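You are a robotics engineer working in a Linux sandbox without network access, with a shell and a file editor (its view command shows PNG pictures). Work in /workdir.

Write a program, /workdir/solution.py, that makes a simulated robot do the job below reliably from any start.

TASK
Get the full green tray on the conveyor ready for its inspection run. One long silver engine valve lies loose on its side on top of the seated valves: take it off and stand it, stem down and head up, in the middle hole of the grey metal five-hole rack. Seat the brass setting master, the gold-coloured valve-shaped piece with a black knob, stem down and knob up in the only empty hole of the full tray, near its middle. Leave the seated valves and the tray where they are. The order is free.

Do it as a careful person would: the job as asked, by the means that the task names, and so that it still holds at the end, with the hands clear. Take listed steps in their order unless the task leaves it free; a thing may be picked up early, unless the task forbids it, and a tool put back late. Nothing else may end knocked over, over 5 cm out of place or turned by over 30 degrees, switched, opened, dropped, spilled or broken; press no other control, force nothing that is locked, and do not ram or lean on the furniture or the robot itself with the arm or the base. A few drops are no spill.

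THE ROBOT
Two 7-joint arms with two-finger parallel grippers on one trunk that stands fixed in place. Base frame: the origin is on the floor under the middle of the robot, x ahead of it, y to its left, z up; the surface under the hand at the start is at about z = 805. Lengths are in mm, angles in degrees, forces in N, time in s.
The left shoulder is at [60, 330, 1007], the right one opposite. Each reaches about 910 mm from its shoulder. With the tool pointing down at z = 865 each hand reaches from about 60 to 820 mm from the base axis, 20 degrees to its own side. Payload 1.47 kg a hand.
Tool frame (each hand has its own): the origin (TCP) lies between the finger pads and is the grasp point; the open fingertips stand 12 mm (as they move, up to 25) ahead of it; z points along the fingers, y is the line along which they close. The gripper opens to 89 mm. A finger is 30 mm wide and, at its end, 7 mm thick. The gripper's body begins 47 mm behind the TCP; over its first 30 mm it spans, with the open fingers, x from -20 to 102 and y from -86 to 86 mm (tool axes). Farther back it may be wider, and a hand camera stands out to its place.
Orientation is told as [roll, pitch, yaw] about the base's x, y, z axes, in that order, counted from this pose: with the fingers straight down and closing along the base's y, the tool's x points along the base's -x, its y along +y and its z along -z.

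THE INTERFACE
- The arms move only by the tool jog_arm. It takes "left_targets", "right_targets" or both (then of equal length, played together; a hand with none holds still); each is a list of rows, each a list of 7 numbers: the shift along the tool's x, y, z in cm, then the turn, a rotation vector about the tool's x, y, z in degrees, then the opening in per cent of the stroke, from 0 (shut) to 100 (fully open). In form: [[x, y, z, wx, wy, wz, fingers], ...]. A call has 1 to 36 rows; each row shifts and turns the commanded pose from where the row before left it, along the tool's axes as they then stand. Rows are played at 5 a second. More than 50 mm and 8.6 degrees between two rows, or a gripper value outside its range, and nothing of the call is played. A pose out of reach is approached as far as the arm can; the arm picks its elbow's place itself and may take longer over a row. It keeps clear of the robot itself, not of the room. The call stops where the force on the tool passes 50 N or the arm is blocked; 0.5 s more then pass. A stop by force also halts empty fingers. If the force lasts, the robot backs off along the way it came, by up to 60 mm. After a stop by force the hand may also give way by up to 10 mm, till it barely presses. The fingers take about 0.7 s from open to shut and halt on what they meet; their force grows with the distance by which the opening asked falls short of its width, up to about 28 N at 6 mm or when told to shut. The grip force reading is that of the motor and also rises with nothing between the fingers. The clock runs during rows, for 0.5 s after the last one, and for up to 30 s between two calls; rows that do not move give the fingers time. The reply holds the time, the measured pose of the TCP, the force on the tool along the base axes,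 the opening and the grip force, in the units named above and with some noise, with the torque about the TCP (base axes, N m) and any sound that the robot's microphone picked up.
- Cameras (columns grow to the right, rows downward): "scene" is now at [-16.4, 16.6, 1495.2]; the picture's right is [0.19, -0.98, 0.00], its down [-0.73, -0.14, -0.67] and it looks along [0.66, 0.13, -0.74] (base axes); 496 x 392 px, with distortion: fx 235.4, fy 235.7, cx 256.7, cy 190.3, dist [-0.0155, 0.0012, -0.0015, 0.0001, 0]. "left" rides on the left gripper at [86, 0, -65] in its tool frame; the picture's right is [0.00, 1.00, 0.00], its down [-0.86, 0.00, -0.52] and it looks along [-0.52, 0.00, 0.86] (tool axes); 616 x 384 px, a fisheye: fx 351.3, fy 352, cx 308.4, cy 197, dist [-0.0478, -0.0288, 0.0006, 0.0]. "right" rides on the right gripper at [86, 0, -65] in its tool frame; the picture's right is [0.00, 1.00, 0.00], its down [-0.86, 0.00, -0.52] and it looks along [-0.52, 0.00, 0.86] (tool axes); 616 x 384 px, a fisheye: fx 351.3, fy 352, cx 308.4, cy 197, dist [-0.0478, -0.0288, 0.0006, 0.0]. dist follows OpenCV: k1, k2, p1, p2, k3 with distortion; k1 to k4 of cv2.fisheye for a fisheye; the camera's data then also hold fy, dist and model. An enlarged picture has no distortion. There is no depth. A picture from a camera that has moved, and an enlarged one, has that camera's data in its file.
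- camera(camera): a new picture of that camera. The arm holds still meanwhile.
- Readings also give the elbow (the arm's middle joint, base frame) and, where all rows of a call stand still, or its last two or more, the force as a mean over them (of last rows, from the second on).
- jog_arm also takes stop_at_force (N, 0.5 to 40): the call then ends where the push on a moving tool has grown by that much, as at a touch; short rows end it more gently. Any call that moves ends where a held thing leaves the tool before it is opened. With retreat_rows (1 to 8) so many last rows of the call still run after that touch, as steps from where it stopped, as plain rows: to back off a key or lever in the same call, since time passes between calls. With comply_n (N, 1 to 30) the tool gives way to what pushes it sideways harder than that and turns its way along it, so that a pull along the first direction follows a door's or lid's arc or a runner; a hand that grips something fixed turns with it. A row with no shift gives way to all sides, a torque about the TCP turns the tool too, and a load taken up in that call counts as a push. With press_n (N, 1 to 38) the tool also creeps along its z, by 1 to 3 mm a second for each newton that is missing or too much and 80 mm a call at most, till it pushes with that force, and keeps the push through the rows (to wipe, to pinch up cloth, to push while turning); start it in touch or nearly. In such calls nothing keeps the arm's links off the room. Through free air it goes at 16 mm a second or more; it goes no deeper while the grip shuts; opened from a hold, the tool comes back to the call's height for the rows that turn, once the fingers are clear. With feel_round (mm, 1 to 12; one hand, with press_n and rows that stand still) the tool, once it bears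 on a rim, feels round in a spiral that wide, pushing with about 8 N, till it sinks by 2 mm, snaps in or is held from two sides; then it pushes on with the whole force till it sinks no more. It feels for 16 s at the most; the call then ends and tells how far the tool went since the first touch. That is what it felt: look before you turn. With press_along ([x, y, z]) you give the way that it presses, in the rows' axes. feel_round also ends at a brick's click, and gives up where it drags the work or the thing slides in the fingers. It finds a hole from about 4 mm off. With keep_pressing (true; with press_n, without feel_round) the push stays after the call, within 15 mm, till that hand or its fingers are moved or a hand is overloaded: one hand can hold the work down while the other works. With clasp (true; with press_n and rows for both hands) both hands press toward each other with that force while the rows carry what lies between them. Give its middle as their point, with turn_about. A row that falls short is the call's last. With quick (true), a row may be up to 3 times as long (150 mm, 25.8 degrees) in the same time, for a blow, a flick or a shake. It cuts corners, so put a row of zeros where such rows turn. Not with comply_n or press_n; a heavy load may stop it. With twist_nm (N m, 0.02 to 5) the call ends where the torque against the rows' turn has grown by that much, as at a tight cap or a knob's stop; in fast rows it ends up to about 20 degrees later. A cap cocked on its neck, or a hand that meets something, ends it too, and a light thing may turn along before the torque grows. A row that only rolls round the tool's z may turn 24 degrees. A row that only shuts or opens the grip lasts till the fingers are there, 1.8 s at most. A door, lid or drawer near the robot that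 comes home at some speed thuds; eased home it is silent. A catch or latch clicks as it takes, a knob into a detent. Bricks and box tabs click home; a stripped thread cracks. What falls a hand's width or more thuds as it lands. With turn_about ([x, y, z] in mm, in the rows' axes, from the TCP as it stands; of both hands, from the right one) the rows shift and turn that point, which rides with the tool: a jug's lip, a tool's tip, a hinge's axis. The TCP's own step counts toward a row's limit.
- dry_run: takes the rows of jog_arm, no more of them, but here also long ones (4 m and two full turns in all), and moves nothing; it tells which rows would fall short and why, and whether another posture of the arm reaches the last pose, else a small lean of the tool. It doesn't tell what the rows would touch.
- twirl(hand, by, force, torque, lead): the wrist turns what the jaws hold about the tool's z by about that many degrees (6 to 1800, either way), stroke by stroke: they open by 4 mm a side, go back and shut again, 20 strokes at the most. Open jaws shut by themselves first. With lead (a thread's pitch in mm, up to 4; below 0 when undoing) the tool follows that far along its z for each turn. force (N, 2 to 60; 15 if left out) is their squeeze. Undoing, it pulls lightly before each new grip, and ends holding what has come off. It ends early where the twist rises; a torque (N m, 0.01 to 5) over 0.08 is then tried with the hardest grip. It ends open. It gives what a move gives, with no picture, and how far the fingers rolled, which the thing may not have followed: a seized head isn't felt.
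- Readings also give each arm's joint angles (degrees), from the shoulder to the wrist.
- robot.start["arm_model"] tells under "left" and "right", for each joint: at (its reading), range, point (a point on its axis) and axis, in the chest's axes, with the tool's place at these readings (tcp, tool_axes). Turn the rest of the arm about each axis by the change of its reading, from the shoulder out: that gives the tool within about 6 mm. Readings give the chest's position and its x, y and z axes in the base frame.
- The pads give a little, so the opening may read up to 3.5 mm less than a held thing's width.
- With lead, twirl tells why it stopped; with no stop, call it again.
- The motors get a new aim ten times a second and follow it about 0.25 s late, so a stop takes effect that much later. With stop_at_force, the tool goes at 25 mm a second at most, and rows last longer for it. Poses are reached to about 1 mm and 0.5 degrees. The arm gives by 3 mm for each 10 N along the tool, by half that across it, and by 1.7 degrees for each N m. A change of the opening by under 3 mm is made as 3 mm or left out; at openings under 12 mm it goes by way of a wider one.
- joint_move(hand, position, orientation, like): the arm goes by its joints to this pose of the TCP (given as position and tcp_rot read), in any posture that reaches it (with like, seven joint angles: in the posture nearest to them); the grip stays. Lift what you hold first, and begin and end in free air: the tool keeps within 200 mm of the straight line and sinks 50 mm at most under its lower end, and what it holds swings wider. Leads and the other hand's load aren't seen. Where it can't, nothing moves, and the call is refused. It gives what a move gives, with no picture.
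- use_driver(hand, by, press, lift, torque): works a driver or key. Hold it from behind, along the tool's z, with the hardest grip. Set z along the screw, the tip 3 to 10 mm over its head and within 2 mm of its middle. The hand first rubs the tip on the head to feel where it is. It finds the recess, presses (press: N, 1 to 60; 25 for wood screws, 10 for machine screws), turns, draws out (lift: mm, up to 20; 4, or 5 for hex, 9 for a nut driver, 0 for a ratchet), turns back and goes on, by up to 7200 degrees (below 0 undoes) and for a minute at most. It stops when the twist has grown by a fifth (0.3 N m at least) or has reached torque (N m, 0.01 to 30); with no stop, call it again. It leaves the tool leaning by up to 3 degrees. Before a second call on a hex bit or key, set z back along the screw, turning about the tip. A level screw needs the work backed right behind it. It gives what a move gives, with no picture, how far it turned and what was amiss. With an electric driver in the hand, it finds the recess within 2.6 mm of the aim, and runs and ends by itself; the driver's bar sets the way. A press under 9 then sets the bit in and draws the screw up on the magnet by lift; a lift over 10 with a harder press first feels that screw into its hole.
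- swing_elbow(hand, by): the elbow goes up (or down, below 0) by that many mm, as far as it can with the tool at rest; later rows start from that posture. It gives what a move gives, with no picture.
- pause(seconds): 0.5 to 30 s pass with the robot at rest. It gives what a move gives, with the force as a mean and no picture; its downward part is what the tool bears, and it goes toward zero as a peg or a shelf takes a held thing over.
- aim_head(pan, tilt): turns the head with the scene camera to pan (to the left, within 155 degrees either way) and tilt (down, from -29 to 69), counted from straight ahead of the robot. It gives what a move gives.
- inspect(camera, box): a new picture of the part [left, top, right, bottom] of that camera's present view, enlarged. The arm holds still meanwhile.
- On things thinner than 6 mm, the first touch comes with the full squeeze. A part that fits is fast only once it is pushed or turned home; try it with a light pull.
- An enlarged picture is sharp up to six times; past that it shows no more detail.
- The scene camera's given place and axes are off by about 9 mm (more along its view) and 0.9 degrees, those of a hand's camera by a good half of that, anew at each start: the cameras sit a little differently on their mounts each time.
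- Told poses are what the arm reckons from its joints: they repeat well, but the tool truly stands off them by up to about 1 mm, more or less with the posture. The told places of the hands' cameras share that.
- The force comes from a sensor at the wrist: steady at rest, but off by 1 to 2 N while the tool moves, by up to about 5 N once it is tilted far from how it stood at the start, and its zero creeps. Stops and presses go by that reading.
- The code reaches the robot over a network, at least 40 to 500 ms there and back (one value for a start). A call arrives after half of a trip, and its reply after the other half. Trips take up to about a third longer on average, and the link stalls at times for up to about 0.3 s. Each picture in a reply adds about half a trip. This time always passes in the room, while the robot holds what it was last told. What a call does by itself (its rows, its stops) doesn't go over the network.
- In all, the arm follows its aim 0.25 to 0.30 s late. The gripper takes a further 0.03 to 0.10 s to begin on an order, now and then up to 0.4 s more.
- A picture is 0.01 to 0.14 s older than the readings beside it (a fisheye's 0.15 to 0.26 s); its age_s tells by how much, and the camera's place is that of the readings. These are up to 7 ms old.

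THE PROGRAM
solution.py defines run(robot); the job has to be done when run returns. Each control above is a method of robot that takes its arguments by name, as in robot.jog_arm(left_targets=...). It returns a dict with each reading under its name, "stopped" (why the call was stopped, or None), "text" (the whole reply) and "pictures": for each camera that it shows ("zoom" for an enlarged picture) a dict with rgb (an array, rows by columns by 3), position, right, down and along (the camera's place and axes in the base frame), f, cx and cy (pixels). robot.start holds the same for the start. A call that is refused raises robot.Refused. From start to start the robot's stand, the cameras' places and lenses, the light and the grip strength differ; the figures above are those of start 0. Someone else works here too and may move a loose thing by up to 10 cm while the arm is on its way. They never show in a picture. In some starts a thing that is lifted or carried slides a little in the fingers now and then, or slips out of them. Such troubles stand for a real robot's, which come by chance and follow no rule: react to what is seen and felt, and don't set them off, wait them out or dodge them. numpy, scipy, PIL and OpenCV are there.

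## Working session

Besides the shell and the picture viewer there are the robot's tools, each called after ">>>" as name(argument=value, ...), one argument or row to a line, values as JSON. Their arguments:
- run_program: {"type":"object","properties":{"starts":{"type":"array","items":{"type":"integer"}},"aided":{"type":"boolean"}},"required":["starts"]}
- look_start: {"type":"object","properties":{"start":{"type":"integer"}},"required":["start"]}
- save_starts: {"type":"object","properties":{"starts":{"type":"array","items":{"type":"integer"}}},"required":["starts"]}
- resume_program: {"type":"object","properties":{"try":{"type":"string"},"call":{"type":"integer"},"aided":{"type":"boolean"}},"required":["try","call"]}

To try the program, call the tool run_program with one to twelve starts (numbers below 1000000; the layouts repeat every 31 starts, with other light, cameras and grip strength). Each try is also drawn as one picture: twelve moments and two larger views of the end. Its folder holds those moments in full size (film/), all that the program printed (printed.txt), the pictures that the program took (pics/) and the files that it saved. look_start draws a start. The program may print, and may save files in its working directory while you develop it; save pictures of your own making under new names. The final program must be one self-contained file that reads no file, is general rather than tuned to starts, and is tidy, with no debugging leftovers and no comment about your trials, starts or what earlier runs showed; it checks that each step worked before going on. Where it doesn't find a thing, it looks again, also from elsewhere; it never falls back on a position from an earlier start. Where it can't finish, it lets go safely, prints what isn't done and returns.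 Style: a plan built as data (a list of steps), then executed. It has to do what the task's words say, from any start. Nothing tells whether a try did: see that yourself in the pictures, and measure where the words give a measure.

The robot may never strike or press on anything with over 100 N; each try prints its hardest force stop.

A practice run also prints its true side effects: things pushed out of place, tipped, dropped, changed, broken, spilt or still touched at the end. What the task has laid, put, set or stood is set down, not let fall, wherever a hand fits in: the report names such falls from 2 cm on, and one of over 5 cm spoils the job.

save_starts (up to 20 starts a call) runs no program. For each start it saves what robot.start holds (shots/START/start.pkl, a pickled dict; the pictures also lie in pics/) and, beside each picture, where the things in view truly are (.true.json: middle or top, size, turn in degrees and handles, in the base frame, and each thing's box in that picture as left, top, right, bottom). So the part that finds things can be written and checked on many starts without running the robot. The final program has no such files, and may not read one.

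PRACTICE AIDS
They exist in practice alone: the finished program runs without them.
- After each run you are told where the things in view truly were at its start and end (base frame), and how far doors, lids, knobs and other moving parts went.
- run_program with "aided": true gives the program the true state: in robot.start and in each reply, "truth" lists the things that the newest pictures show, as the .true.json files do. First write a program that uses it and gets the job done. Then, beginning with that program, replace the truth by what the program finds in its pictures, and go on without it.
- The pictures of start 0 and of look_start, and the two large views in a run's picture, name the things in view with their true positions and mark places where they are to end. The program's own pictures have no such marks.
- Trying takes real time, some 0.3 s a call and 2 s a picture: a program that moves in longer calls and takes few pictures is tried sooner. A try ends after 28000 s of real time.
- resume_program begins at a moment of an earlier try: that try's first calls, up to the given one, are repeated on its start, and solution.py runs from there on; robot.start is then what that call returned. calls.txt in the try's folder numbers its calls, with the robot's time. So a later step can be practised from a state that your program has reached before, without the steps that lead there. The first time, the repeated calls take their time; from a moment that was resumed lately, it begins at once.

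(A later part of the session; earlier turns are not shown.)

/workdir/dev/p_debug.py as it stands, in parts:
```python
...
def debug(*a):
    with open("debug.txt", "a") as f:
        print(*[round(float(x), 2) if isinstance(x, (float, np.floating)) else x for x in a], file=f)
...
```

>>> run_program(
  starts=[1,2,3,4],
  aided=true,
)

```text
start 1: the program ran to its end; ended at 722 s after 370 calls; force stops 0; side effects: none; picture: runs/011_start1/film.png
truly, at the start (base frame, mm): long engine valve middle [770.0, -5.0, 938.0], turned 180.0 degrees; third rack hole top [315.0, -325.0, 813.0], turned 0.0 degrees; brass setting master middle [360.0, 170.0, 814.0], turned 0.0 degrees; outfeed out button middle [578.0, 110.0, 865.0], slid to -0.0 (shut 0.0, open 4.0); outfeed in button middle [578.0, 155.0, 865.0], slid to -0.0 (shut 0.0, open 4.0); belt stop button middle [578.0, 65.0, 865.0], slid to -0.0 (shut 0.0, open 4.0); tray clamp switch middle [578.0, 15.0, 872.0], turned to 0.0 degrees (shut 0.0, open 90.0); infeed out button middle [578.0, 200.0, 865.0], slid to -0.0 (shut 0.0, open 4.0); gauge power button middle [455.0, -227.0, 857.0], slid to -0.0 (shut 0.0, open 4.0); infeed in button middle [578.0, 245.0, 865.0], slid to -0.0 (shut 0.0, open 4.0); conveyor emergency stop middle [572.0, -100.0, 893.0], slid to 0.0 (shut 0.0, open 8.0); power switch middle [578.0, -40.0, 872.0], turned to 90.0 degrees (shut 0.0, open 90.0); gauge set button middle [455.0, -273.0, 857.0], slid to -0.0 (shut 0.0, open 4.0); engine valve middle [679.0, 135.0, 882.0], turned 0.0 degrees; engine valve middle [679.0, 88.0, 882.0], turned 0.0 degrees; engine valve middle [679.0, 182.0, 882.0], turned 0.0 degrees
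truly, at the end (base frame, mm): long engine valve middle [322.0, -130.0, 813.0], turned 17.0 degrees; third rack hole top [315.0, -325.0, 813.0], turned 0.0 degrees; brass setting master middle [817.0, 89.0, 891.0], turned 162.0 degrees; leak tester flap middle [573.0, -410.0, 1016.0], turned to 100.0 degrees (shut 0.0, open 100.0); leak test button middle [445.0, -440.0, 851.0], slid to -0.0 (shut 0.0, open 4.0); valve sample rack middle [315.0, -325.0, 826.0], turned 0.0 degrees; gauge set button middle [455.0, -273.0, 857.0], slid to -0.0 (shut 0.0, open 4.0); gauge power button middle [455.0, -227.0, 857.0], slid to -0.0 (shut 0.0, open 4.0); magnetic lifter middle [413.0, -504.0, 814.0], turned 80.0 degrees; first clamp rod middle [596.0, 437.0, 874.0], slid to -0.0 (shut 0.0, open 32.0); reject bin middle [330.0, -600.0, 835.0], turned 2.0 degrees; air lever middle [550.0, -590.0, 871.0], turned to 90.0 degrees (shut 0.0, open 90.0); infeed in button middle [578.0, 245.0, 865.0], slid to -0.0 (shut 0.0, open 4.0); engine valve middle [679.0, 370.0, 882.0], turned 0.0 degrees; infeed out button middle [578.0, 200.0, 865.0], slid to -0.0 (shut 0.0, open 4.0); engine valve middle [679.0, 323.0, 882.0], turned 0.0 degrees
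truly, parts that move: outfeed out button slides from 0 (shut) to 4 (open) mm: -0 at the start, -0 to -0 on the way, -0 at the end; outfeed in button slides from 0 (shut) to 4 (open) mm: -0 at the start, -0 to -0 on the way, -0 at the end; belt stop button slides from 0 (shut) to 4 (open) mm: -0 at the start, -0 to -0 on the way, -0 at the end; tray clamp switch turns from 0 (shut) to 90 (open) degrees: 0 at the start, 0 to 0 on the way, 0 at the end; infeed out button slides from 0 (shut) to 4 (open) mm: -0 at the start, -0 to -0 on the way, -0 at the end; gauge power button slides from 0 (shut) to 4 (open) mm: -0 at the start, -0 to -0 on the way, -0 at the end; infeed in button slides from 0 (shut) to 4 (open) mm: -0 at the start, -0 to -0 on the way, -0 at the end; conveyor emergency stop slides from 0 (shut) to 8 (open) mm: 0 at the start, 0 to 0 on the way, 0 at the end
Trying to stand the loose valve in the rack's middle hole: the long valve slipped out of the fingers.
Trying to stand the loose valve in the rack's middle hole: the long valve slipped out of the fingers.
Trying to stand the loose valve in the rack's middle hole: the long valve is no longer where it was seen.
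Trying to stand the loose valve in the rack's middle hole: the long valve is no longer where it was seen.
Trying to stand the loose valve in the rack's middle hole: the long valve is no longer where it was seen.
Trying to stand the loose valve in the rack's middle hole: the long valve is no longer where it was seen.
Trying to seat the brass master in the tray's empty hole: the brass master slipped out of the fingers.
Trying to see that the valve still stands in the rack: the long valve is no longer where it was seen.
Trying to see that the valve still stands in the rack: the long valve is no longer where it was seen.
Not done: stand the loose valve in the rack's middle hole; see that the valve still stands in the rack.

start 2: the program ran to its end; ended at 907 s after 433 calls; force stops 0; side effects: none; picture: runs/011_start2/film.png
truly, at the start (base frame, mm): long engine valve middle [720.0, -5.0, 938.0], turned 180.0 degrees; third rack hole top [265.0, -325.0, 813.0], turned 0.0 degrees; brass setting master middle [310.0, 170.0, 814.0], turned 0.0 degrees; gauge power button middle [405.0, -227.0, 857.0], slid to -0.0 (shut 0.0, open 4.0); gauge set button middle [405.0, -273.0, 857.0], slid to -0.0 (shut 0.0, open 4.0); leak tester flap middle [523.0, -410.0, 1016.0], turned to 100.0 degrees (shut 0.0, open 100.0); outfeed in button middle [528.0, 155.0, 865.0], slid to -0.0 (shut 0.0, open 4.0); outfeed out button middle [528.0, 110.0, 865.0], slid to -0.0 (shut 0.0, open 4.0); infeed out button middle [528.0, 200.0, 865.0], slid to -0.0 (shut 0.0, open 4.0); conveyor emergency stop middle [522.0, -100.0, 893.0], slid to 0.0 (shut 0.0, open 8.0); belt stop button middle [528.0, 65.0, 865.0], slid to -0.0 (shut 0.0, open 4.0); infeed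 in button middle [528.0, 245.0, 865.0], slid to -0.0 (shut 0.0, open 4.0); tray clamp switch middle [528.0, 15.0, 872.0], turned to 0.0 degrees (shut 0.0, open 90.0); engine valve middle [629.0, 135.0, 882.0], turned 0.0 degrees; engine valve middle [629.0, 182.0, 882.0], turned 0.0 degrees; engine valve middle [629.0, 88.0, 882.0], turned 0.0 degrees
truly, at the end (base frame, mm): long engine valve middle [263.0, -326.0, 868.0], turned 170.0 degrees; third rack hole top [265.0, -325.0, 813.0], turned 0.0 degrees; brass setting master middle [770.0, 89.0, 891.0], turned 64.0 degrees; leak tester flap middle [523.0, -410.0, 1016.0], turned to 100.0 degrees (shut 0.0, open 100.0); leak test button middle [395.0, -440.0, 851.0], slid to -0.0 (shut 0.0, open 4.0); gauge set button middle [405.0, -273.0, 857.0], slid to -0.0 (shut 0.0, open 4.0); gauge power button middle [405.0, -227.0, 857.0], slid to -0.0 (shut 0.0, open 4.0); valve sample rack middle [265.0, -325.0, 826.0], turned 0.0 degrees; first clamp rod middle [546.0, 437.0, 874.0], slid to -0.0 (shut 0.0, open 32.0); magnetic lifter middle [363.0, -504.0, 814.0], turned 80.0 degrees; air lever middle [500.0, -590.0, 871.0], turned to 90.0 degrees (shut 0.0, open 90.0); infeed in button middle [528.0, 245.0, 865.0], slid to -0.0 (shut 0.0, open 4.0); engine valve middle [629.0, 370.0, 882.0], turned 0.0 degrees; reject bin middle [280.0, -600.0, 835.0], turned 2.0 degrees; engine valve middle [629.0, 323.0, 882.0], turned 0.0 degrees; infeed out button middle [528.0, 200.0, 865.0], slid to -0.0 (shut 0.0, open 4.0)
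truly, parts that move: gauge power button slides from 0 (shut) to 4 (open) mm: -0 at the start, -0 to -0 on the way, -0 at the end; gauge set button slides from 0 (shut) to 4 (open) mm: -0 at the start, -0 to -0 on the way, -0 at the end; leak tester flap turns from 0 (shut) to 100 (open) degrees: 100 at the start, 100 to 100 on the way, 100 at the end; outfeed in button slides from 0 (shut) to 4 (open) mm: -0 at the start, -0 to -0 on the way, -0 at the end; outfeed out button slides from 0 (shut) to 4 (open) mm: -0 at the start, -0 to -0 on the way, -0 at the end; infeed out button slides from 0 (shut) to 4 (open) mm: -0 at the start, -0 to -0 on the way, -0 at the end; conveyor emergency stop slides from 0 (shut) to 8 (open) mm: 0 at the start, 0 to 0 on the way, 0 at the end; belt stop button slides from 0 (shut) to 4 (open) mm: -0 at the start, -0 to -0 on the way, -0 at the end
Trying to stand the loose valve in the rack's middle hole: the long valve slipped out of the fingers.
Trying to stand the loose valve in the rack's middle hole: the long valve slipped out of the fingers.
Trying to stand the loose valve in the rack's middle hole: the long valve is not seen standing in its hole.
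Trying to stand the loose valve in the rack's middle hole: the long valve is no longer where it was seen.
Trying to stand the loose valve in the rack's middle hole: the long valve is no longer where it was seen.
Trying to stand the loose valve in the rack's middle hole: the long valve is no longer where it was seen.
Trying to see that the valve still stands in the rack: the long valve is no longer where it was seen.
Trying to see that the valve still stands in the rack: the long valve is no longer where it was seen.
Not done: stand the loose valve in the rack's middle hole; see that the valve still stands in the rack.

start 3: the program ran to its end; ended at 722 s after 420 calls; force stops 0; side effects: none; picture: runs/011_start3/film.png
truly, at the start (base frame, mm): long engine valve middle [770.0, 45.0, 938.0], turned 180.0 degrees; third rack hole top [315.0, -275.0, 813.0], turned 0.0 degrees; brass setting master middle [360.0, 220.0, 814.0], turned 0.0 degrees; gauge power button middle [455.0, -177.0, 857.0], slid to -0.0 (shut 0.0, open 4.0); gauge set button middle [455.0, -223.0, 857.0], slid to -0.0 (shut 0.0, open 4.0); outfeed out button middle [578.0, 160.0, 865.0], slid to -0.0 (shut 0.0, open 4.0); belt stop button middle [578.0, 115.0, 865.0], slid to -0.0 (shut 0.0, open 4.0); leak tester flap middle [573.0, -360.0, 1016.0], turned to 100.0 degrees (shut 0.0, open 100.0); outfeed in button middle [578.0, 205.0, 865.0], slid to -0.0 (shut 0.0, open 4.0); tray clamp switch middle [578.0, 65.0, 872.0], turned to 0.0 degrees (shut 0.0, open 90.0); valve sample rack middle [315.0, -275.0, 826.0], turned 0.0 degrees; infeed out button middle [578.0, 250.0, 865.0], slid to -0.0 (shut 0.0, open 4.0); power switch middle [578.0, 10.0, 872.0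], turned to 90.0 degrees (shut 0.0, open 90.0); conveyor emergency stop middle [572.0, -50.0, 893.0], slid to 0.0 (shut 0.0, open 8.0); infeed in button middle [578.0, 295.0, 865.0], slid to -0.0 (shut 0.0, open 4.0); leak test button middle [445.0, -390.0, 851.0], slid to -0.0 (shut 0.0, open 4.0)
truly, at the end (base frame, mm): long engine valve middle [311.0, -271.0, 868.0], turned 39.0 degrees; third rack hole top [315.0, -275.0, 813.0], turned 0.0 degrees; brass setting master middle [364.0, 219.0, 814.0], turned -2.0 degrees; leak tester flap middle [573.0, -360.0, 1016.0], turned to 100.0 degrees (shut 0.0, open 100.0); leak test button middle [445.0, -390.0, 851.0], slid to -0.0 (shut 0.0, open 4.0); valve sample rack middle [315.0, -275.0, 826.0], turned 0.0 degrees; magnetic lifter middle [413.0, -454.0, 814.0], turned 80.0 degrees; gauge set button middle [455.0, -223.0, 857.0], slid to -0.0 (shut 0.0, open 4.0); reject bin middle [330.0, -550.0, 835.0], turned 2.0 degrees; gauge power button middle [455.0, -177.0, 857.0], slid to -0.0 (shut 0.0, open 4.0); first clamp rod middle [596.0, 487.0, 874.0], slid to -0.0 (shut 0.0, open 32.0); air lever middle [550.0, -540.0, 871.0], turned to 90.0 degrees (shut 0.0, open 90.0); infeed in button middle [578.0, 295.0, 865.0], slid to -0.0 (shut 0.0, open 4.0); infeed out button middle [578.0, 250.0, 865.0], slid to -0.0 (shut 0.0, open 4.0); engine valve middle [679.0, 420.0, 882.0], turned 0.0 degrees; engine valve middle [679.0, 373.0, 882.0], turned 0.0 degrees
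truly, parts that move: gauge power button slides from 0 (shut) to 4 (open) mm: -0 at the start, -0 to -0 on the way, -0 at the end; gauge set button slides from 0 (shut) to 4 (open) mm: -0 at the start, -0 to -0 on the way, -0 at the end; outfeed out button slides from 0 (shut) to 4 (open) mm: -0 at the start, -0 to -0 on the way, -0 at the end; belt stop button slides from 0 (shut) to 4 (open) mm: -0 at the start, -0 to -0 on the way, -0 at the end; leak tester flap turns from 0 (shut) to 100 (open) degrees: 100 at the start, 100 to 100 on the way, 100 at the end; outfeed in button slides from 0 (shut) to 4 (open) mm: -0 at the start, -0 to -0 on the way, -0 at the end; tray clamp switch turns from 0 (shut) to 90 (open) degrees: 0 at the start, 0 to 0 on the way, 0 at the end; infeed out button slides from 0 (shut) to 4 (open) mm: -0 at the start, -0 to -0 on the way, -0 at the end
Trying to stand the loose valve in the rack's middle hole: the long valve slipped out of the fingers.
Trying to stand the loose valve in the rack's middle hole: the long valve is no longer where it was seen.
Trying to stand the loose valve in the rack's middle hole: the long valve is no longer where it was seen.
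Trying to stand the loose valve in the rack's middle hole: the long valve slipped out of the fingers.
Trying to stand the loose valve in the rack's middle hole: the long valve slipped out of the fingers.
Trying to seat the brass master in the tray's empty hole: the brass master slipped out of the fingers.
Trying to seat the brass master in the tray's empty hole: the hole is out of reach.
Trying to seat the brass master in the tray's empty hole: the hole is out of reach.
Trying to seat the brass master in the tray's empty hole: the hole is out of reach.
Trying to seat the brass master in the tray's empty hole: the hole is out of reach.
Trying to seat the brass master in the tray's empty hole: the hole is out of reach.
Not done: seat the brass master in the tray's empty hole.

start 4: the program ran to its end; ended at 849 s after 426 calls; force stops 0; side effects: none; picture: runs/011_start4/film.png
truly, at the start (base frame, mm): long engine valve middle [770.0, -5.0, 938.0], turned 180.0 degrees; third rack hole top [315.0, -325.0, 813.0], turned 0.0 degrees; brass setting master middle [360.0, 170.0, 814.0], turned 0.0 degrees; outfeed in button middle [578.0, 155.0, 865.0], slid to -0.0 (shut 0.0, open 4.0); infeed out button middle [578.0, 200.0, 865.0], slid to -0.0 (shut 0.0, open 4.0); outfeed out button middle [578.0, 110.0, 865.0], slid to -0.0 (shut 0.0, open 4.0); infeed in button middle [578.0, 245.0, 865.0], slid to -0.0 (shut 0.0, open 4.0); belt stop button middle [578.0, 65.0, 865.0], slid to -0.0 (shut 0.0, open 4.0); tray clamp switch middle [578.0, 15.0, 872.0], turned to 0.0 degrees (shut 0.0, open 90.0); gauge power button middle [455.0, -227.0, 857.0], slid to -0.0 (shut 0.0, open 4.0); gauge set button middle [455.0, -273.0, 857.0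], slid to -0.0 (shut 0.0, open 4.0); conveyor emergency stop middle [572.0, -100.0, 893.0], slid to 0.0 (shut 0.0, open 8.0); power switch middle [578.0, -40.0, 872.0], turned to 90.0 degrees (shut 0.0, open 90.0); leak tester flap middle [573.0, -410.0, 1016.0], turned to 100.0 degrees (shut 0.0, open 100.0); engine valve middle [679.0, 135.0, 882.0], turned 0.0 degrees; engine valve middle [679.0, 182.0, 882.0], turned 0.0 degrees
truly, at the end (base frame, mm): long engine valve middle [319.0, -322.0, 868.0], turned 176.0 degrees; third rack hole top [315.0, -325.0, 813.0], turned 0.0 degrees; brass setting master middle [428.0, 119.0, 814.0], turned 152.0 degrees; leak tester flap middle [573.0, -410.0, 1016.0], turned to 100.0 degrees (shut 0.0, open 100.0); leak test button middle [445.0, -440.0, 851.0], slid to -0.0 (shut 0.0, open 4.0); valve sample rack middle [315.0, -325.0, 826.0], turned 0.0 degrees; gauge set button middle [455.0, -273.0, 857.0], slid to -0.0 (shut 0.0, open 4.0); gauge power button middle [455.0, -227.0, 857.0], slid to -0.0 (shut 0.0, open 4.0); magnetic lifter middle [413.0, -504.0, 814.0], turned 80.0 degrees; first clamp rod middle [596.0, 437.0, 874.0], slid to -0.0 (shut 0.0, open 32.0); reject bin middle [330.0, -600.0, 835.0], turned 2.0 degrees; air lever middle [550.0, -590.0, 871.0], turned to 90.0 degrees (shut 0.0, open 90.0); infeed in button middle [578.0, 245.0, 865.0], slid to -0.0 (shut 0.0, open 4.0); engine valve middle [679.0, 370.0, 882.0], turned 0.0 degrees; infeed out button middle [578.0, 200.0, 865.0], slid to -0.0 (shut 0.0, open 4.0); engine valve middle [679.0, 323.0, 882.0], turned 0.0 degrees
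truly, parts that move: outfeed in button slides from 0 (shut) to 4 (open) mm: -0 at the start, -0 to -0 on the way, -0 at the end; infeed out button slides from 0 (shut) to 4 (open) mm: -0 at the start, -0 to -0 on the way, -0 at the end; outfeed out button slides from 0 (shut) to 4 (open) mm: -0 at the start, -0 to -0 on the way, -0 at the end; infeed in button slides from 0 (shut) to 4 (open) mm: -0 at the start, -0 to -0 on the way, -0 at the end; belt stop button slides from 0 (shut) to 4 (open) mm: -0 at the start, -0 to -0 on the way, -0 at the end; tray clamp switch turns from 0 (shut) to 90 (open) degrees: 0 at the start, 0 to 0 on the way, 0 at the end; gauge power button slides from 0 (shut) to 4 (open) mm: -0 at the start, -0 to -0 on the way, -0 at the end; gauge set button slides from 0 (shut) to 4 (open) mm: -0 at the start, -0 to -0 on the way, -0 at the end
Trying to seat the brass master in the tray's empty hole: the brass master slipped out of the fingers.
Trying to seat the brass master in the tray's empty hole: the brass master slipped out of the fingers.
Trying to seat the brass master in the tray's empty hole: the brass master slipped out of the fingers.
Trying to seat the brass master in the tray's empty hole: the brass master slipped out of the fingers.
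Trying to seat the brass master in the tray's empty hole: the brass master slipped out of the fingers.
Trying to seat the brass master in the tray's empty hole: the fingers met something on the way down.
Not done: seat the brass master in the tray's empty hole.
```

```bash
cd /workdir/dev; cat > sl.sh <<'E'
#!/bin/bash
for d in /workdir/runs/$1*; do echo "== $d"; grep -v "^dry" $d/debug.txt | awk '/^held/{print; f=1; next} f&&/^play/&&/ l \[/{print} /TROUBLE/{ if(f) print; f=0; g=1} /let_go/{f=0} g&&/^pic/{print; g=0}' | sed -e 's/  */ /g; s/\[ /[/g; s/ J \[[^]]*\] ez [0-9]*//; s/stopped in row/row/; s/(left hand): the//' | cut -c1-150; done
E
chmod +x sl.sh; ./sl.sh 011_start4; ./sl.sh 011_start1
```

```text
== /workdir/runs/011_start4
held [31.91 -0.29 49.08] [-0.83 -0. -0.56]
play 152.6 close_on l [759.3 -6.5 986.1] off [0.3 0. 0.4] F [0.6, 0.2, 0.1] open 5.7 
play 160.2 lay_down l [299.3 10.9 856.2] off [-0.1 1.4 1.3] F [0.3, 0.0, 0.5] open 5.7 
play 164.3 lay_down l [299.3 10.9 834.2] off [-0.2 0.6 1.2] F [0.4, 0.1, 1.8] open 5.7 row 16  force on the tool changed by as much as was asked; the 
play 166.0 let_go l [299.1 11.5 835.4] off [0.1 0.1 0. ] F [0.2, -0.2, 1.3] open 54.9 
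held [32.33 -0.09 2.08] [-0.86 0. 0.52]
play 215.6 close_on l [287. -22.6 863.4] off [0.1 0.2 -0.1] F [0.2, -0.6, 0.1] open 5.7 
play 221.2 bring_over l [308. -307.9 956.4] off [-0.3 0.7 1.5] F [0.2, -0.2, 0.8] open 5.7 
play 236.4 settle l [307.9 -307.6 947.2] off [0. 0.1 0.2] F [0.2, 0.1, 0.6] open 5.7 
play 240.1 insert l [307.9 -307.6 904.2] off [-0.1 -0.4 -0.4] F [-0.1, 0.0, 0.6] open 5.7 
play 242.3 insert l [307.9 -307.6 896.2] off [-0.1 -0.3 0.7] F [0.3, 0.4, 2.5] open 5.7 
play 244.0 let_go l [307.8 -307.9 896.9] off [-0.4 -0.5 -0.8] F [0.3, 0.1, 0.8] open 55.2 
held [-17.53 -0.37 25.03] [-0.85 0. 0.52]
play 332.0 close_on l [359.8 98. 863. ] off [0.3 -0.3 -0.3] F [0.2, -0.9, 0.2] open 12.0 
play 336.1 bring_over l [808.4 94.1 1082. ] off [-260.6 4.1 -27.6] F [0.6, -0.5, 0.7] open 0.0 row 17  held thing left the tool; the commanded pose is
TROUBLE seat the brass master in the tray's empty hole the brass master slipped out of the fingers
pic 33 zoom left overview [('l', 319, -322, 868, 176, 7), ('b', 450, -34, 814, -84, 83)]
held [-20.36 -0.19 15.96] [-0.99 -0.01 0.11]
play 437.5 close_on l [449.2 -93.7 865. ] off [-0.4 0.4 0.9] F [0.1, -0.6, 0.5] open 11.7 
play 438.9 lay_down l [339.3 -40.3 854.9] off [109.6 -53.2 88.8] F [0.4, -0.1, 0.7] open 0.0 row 4  held thing left the tool; the commanded pose is no
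TROUBLE seat the brass master in the tray's empty hole the brass master slipped out of the fingers
pic 41 zoom left overview [('l', 319, -322, 868, 176, 7), ('b', 445, -23, 814, -120, 83)]
held [-20.07 -0.22 16.4 ] [-0.99 0. 0.12]
play 490.6 close_on l [439.4 -82.7 865.5] off [0. 0.3 -0.2] F [0.5, -0.3, 0.4] open 11.7 
play 494.9 lay_down l [329.3 -40.1 855.2] off [-0.7 -0.7 -0.4] F [0.1, 0.1, -0.2] open 11.7 
play 499.0 lay_down l [329.3 -40.1 833.2] off [-0.5 -0.8 1.7] F [0.5, -0.1, 0.7] open 11.7 row 15  force on the tool changed by as much as was asked; 
play 500.6 let_go l [328.8 -40.9 834.9] off [-0.1 0.1 -0.1] F [0.3, 0.1, 0.6] open 54.3 
held [-17.32 0.66 25.51] [-0.86 0. 0.51]
play 549.0 close_on l [330.7 -53.6 863.5] off [-0.7 -0.6 0.4] F [0.6, -0.2, 0.5] open 0.0 row 3  held thing left the tool; the commanded pose is now t
TROUBLE seat the brass master in the tray's empty hole the brass master slipped out of the fingers
pic 51 zoom left overview [('l', 319, -322, 868, 176, 7), ('b', 340, 16, 814, -170, 83), ('v', 315, -325, 826, 0, 0)]
held [-16.44 -0.39 26.16] [-0.85 -0. 0.52]
play 597.0 close_on l [348.8 -55.3 863.7] off [-0.5 -0.7 -0.2] F [0.6, -0.4, 0.5] open 0.0 row 3  held thing left the tool; the commanded pose is now 
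TROUBLE seat the brass master in the tray's empty hole the brass master slipped out of the fingers
pic 55 zoom left overview [('l', 319, -322, 868, 176, 7), ('b', 404, 59, 814, 70, 83), ('v', 315, -325, 826, 0, 0)]
held [17.67 0.02 27.65] [0.94 -0.03 0.34]
play 664.0 close_on l [461.8 20.8 867.2] off [0.1 -0.1 0.4] F [0.9, -0.1, -0.4] open 12.0 
play 671.9 lay_down l [431. 129.9 1050.2] off [0.8 -0.2 1. ] F [0.7, -0.2, -0.4] open 11.7 
play 678.2 lay_down l [409.3 206.3 861.6] off [0.2 0.1 0. ] F [0.6, -0.1, -0.4] open 11.7 
play 682.3 lay_down l [409.3 206.3 839.6] off [0.2 -0.8 0.8] F [1.0, -0.1, 0.7] open 11.7 row 15  force on the tool changed by as much as was asked; t
play 684.0 let_go l [409.5 205.5 840.4] off [0. 0.1 0. ] F [0.7, -0.2, 0.0] open 54.9 
held [-17.76 -0.18 24.62] [-0.86 0. 0.52]
play 735.3 close_on l [409.4 196.3 862.7] off [-0.2 0.2 0. ] F [0.8, -0.4, 0.0] open 11.7 
play 737.5 bring_over l [808.7 93.9 1081.9] off [-393.7 101. -82.1] F [1.3, -0.4, 0.1] open 0.0 row 7  held thing left the tool; the commanded pose is
TROUBLE seat the brass master in the tray's empty hole the brass master slipped out of the fingers
pic 67 zoom left overview [('l', 319, -322, 868, 176, 7), ('b', 428, 118, 814, 153, 83), ('v', 315, -325, 826, 0, 0)]
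pic 74 right right find_rack [('l', 319, -322, 868, 176, 7), ('b', 428, 119, 814, 152, 84)]
== /workdir/runs/011_start1
held [32.04 -0.05 47.9 ] [-0.84 0. -0.55]
play 150.2 close_on l [758.4 -5.1 986.1] off [0.4 0.2 -0.3] F [0.1, 0.1, -0.5] open 5.7 
play 157.7 lay_down l [308.2 0.1 855.7] off [0.2 -0.9 -0.2] F [-0.3, -0.5, -0.4] open 5.7 
play 161.5 lay_down l [308.2 0.1 833.7] off [0.7 1. 1.7] F [-0.5, -0.1, 1.2] open 5.7 row 15  force on the tool changed by as much as was asked; the c
play 163.2 let_go l [308.9 1.1 835.4] off [-0.3 -0.2 -0.2] F [-0.9, -0.4, 0.0] open 54.8 
held [32.76 0.22 2.87] [-0.86 0. 0.51]
play 209.1 close_on l [313.4 -32.3 863.2] off [-0. -0.3 0.7] F [0.2, 0.3, 0.3] open 5.7 
play 210.6 bring_over l [307.1 -307.5 956.3] off [5.3 240.6 -42.6] F [0.4, 0.0, -0.1] open 0.0 row 5  held thing left the tool; the commanded pose is 
TROUBLE stand the loose valve in the rack's middle hole the long valve slipped out of the fingers
pic 23 right right find_rack [('l', 314, -4, 813, 14, 84), ('b', 360, 170, 814, 0, 83), ('v', 315, -325, 826, 0, 0)]
held [32.46 -0.88 2.08] [-0.86 0. 0.51]
play 272.6 close_on l [313.8 -35.7 862.8] off [0.4 -0.7 0.3] F [0.5, 0.1, 0.2] open 5.7 
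play 275.6 bring_over l [307.3 -308.3 956.1] off [3.8 123.6 -7.8] F [0.2, -0.3, 0.4] open 0.0 row 12  held thing left the tool; the commanded pose is 
TROUBLE stand the loose valve in the rack's middle hole the long valve slipped out of the fingers
pic 29 right right find_rack [('l', 322, -130, 813, 17, 84), ('b', 360, 170, 814, 0, 83), ('v', 315, -325, 826, 0, 0)]
pic 34 right right find_rack [('l', 322, -130, 813, 17, 84), ('b', 360, 170, 814, 0, 83), ('v', 315, -325, 826, 0, 0)]
pic 39 right right find_rack [('l', 322, -130, 813, 17, 84), ('b', 360, 170, 814, 0, 83), ('v', 315, -325, 826, 0, 0)]
pic 44 right right find_rack [('l', 322, -130, 813, 17, 84), ('b', 360, 170, 814, 0, 83), ('v', 315, -325, 826, 0, 0)]
pic 49 zoom left overview [('l', 322, -130, 813, 17, 84), ('b', 360, 170, 814, 0, 83)]
held [-17.31 0.45 25.3 ] [-0.85 0. 0.53]
play 532.0 close_on l [359.4 99. 862.9] off [0.5 -0.3 -0.3] F [0.3, 0.4, 0.4] open 11.9 
play 533.4 bring_over l [807.3 95.6 1082. ] off [-447.2 2.9 -133.5] F [0.4, 0.2, 1.0] open 0.0 row 4  held thing left the tool; the commanded pose is 
TROUBLE seat the brass master in the tray's empty hole the brass master slipped out of the fingers
pic 55 zoom left overview [('l', 322, -130, 813, 17, 84), ('b', 350, 163, 814, 154, 83), ('v', 315, -325, 826, 0, 0)]
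held [-17.09 0.07 25. ] [-0.85 -0. 0.53]
play 590.0 close_on l [338.5 93.1 863. ] off [0.2 -0.2 -0.1] F [0.1, 0.2, 0.4] open 11.6 
play 596.9 bring_over l [807.5 95.5 1081.7] off [0.4 -0.1 0.1] F [-0.6, 0.0, 0.0] open 11.6 
play 612.5 settle l [808.7 95.3 1073.9] off [0. 0.4 0.3] F [-0.4, 0.0, -0.1] open 11.6 
play 620.4 insert l [808.7 95.3 966.9] off [-1.1 0.2 0. ] F [-0.1, 0.0, -0.3] open 11.6 
play 622.8 insert l [808.7 95.3 958.9] off [-0.6 0.3 0.6] F [-0.3, -0.1, 1.3] open 11.6 
play 624.4 let_go l [808.1 95.6 959.5] off [0.1 0.1 -0.4] F [-0.4, 0.1, 0.3] open 55.1 
pic 68 right right find_rack [('l', 322, -130, 813, 17, 84), ('b', 817, 89, 891, 162, 2), ('v', 315, -325, 826, 0, 0)]
```

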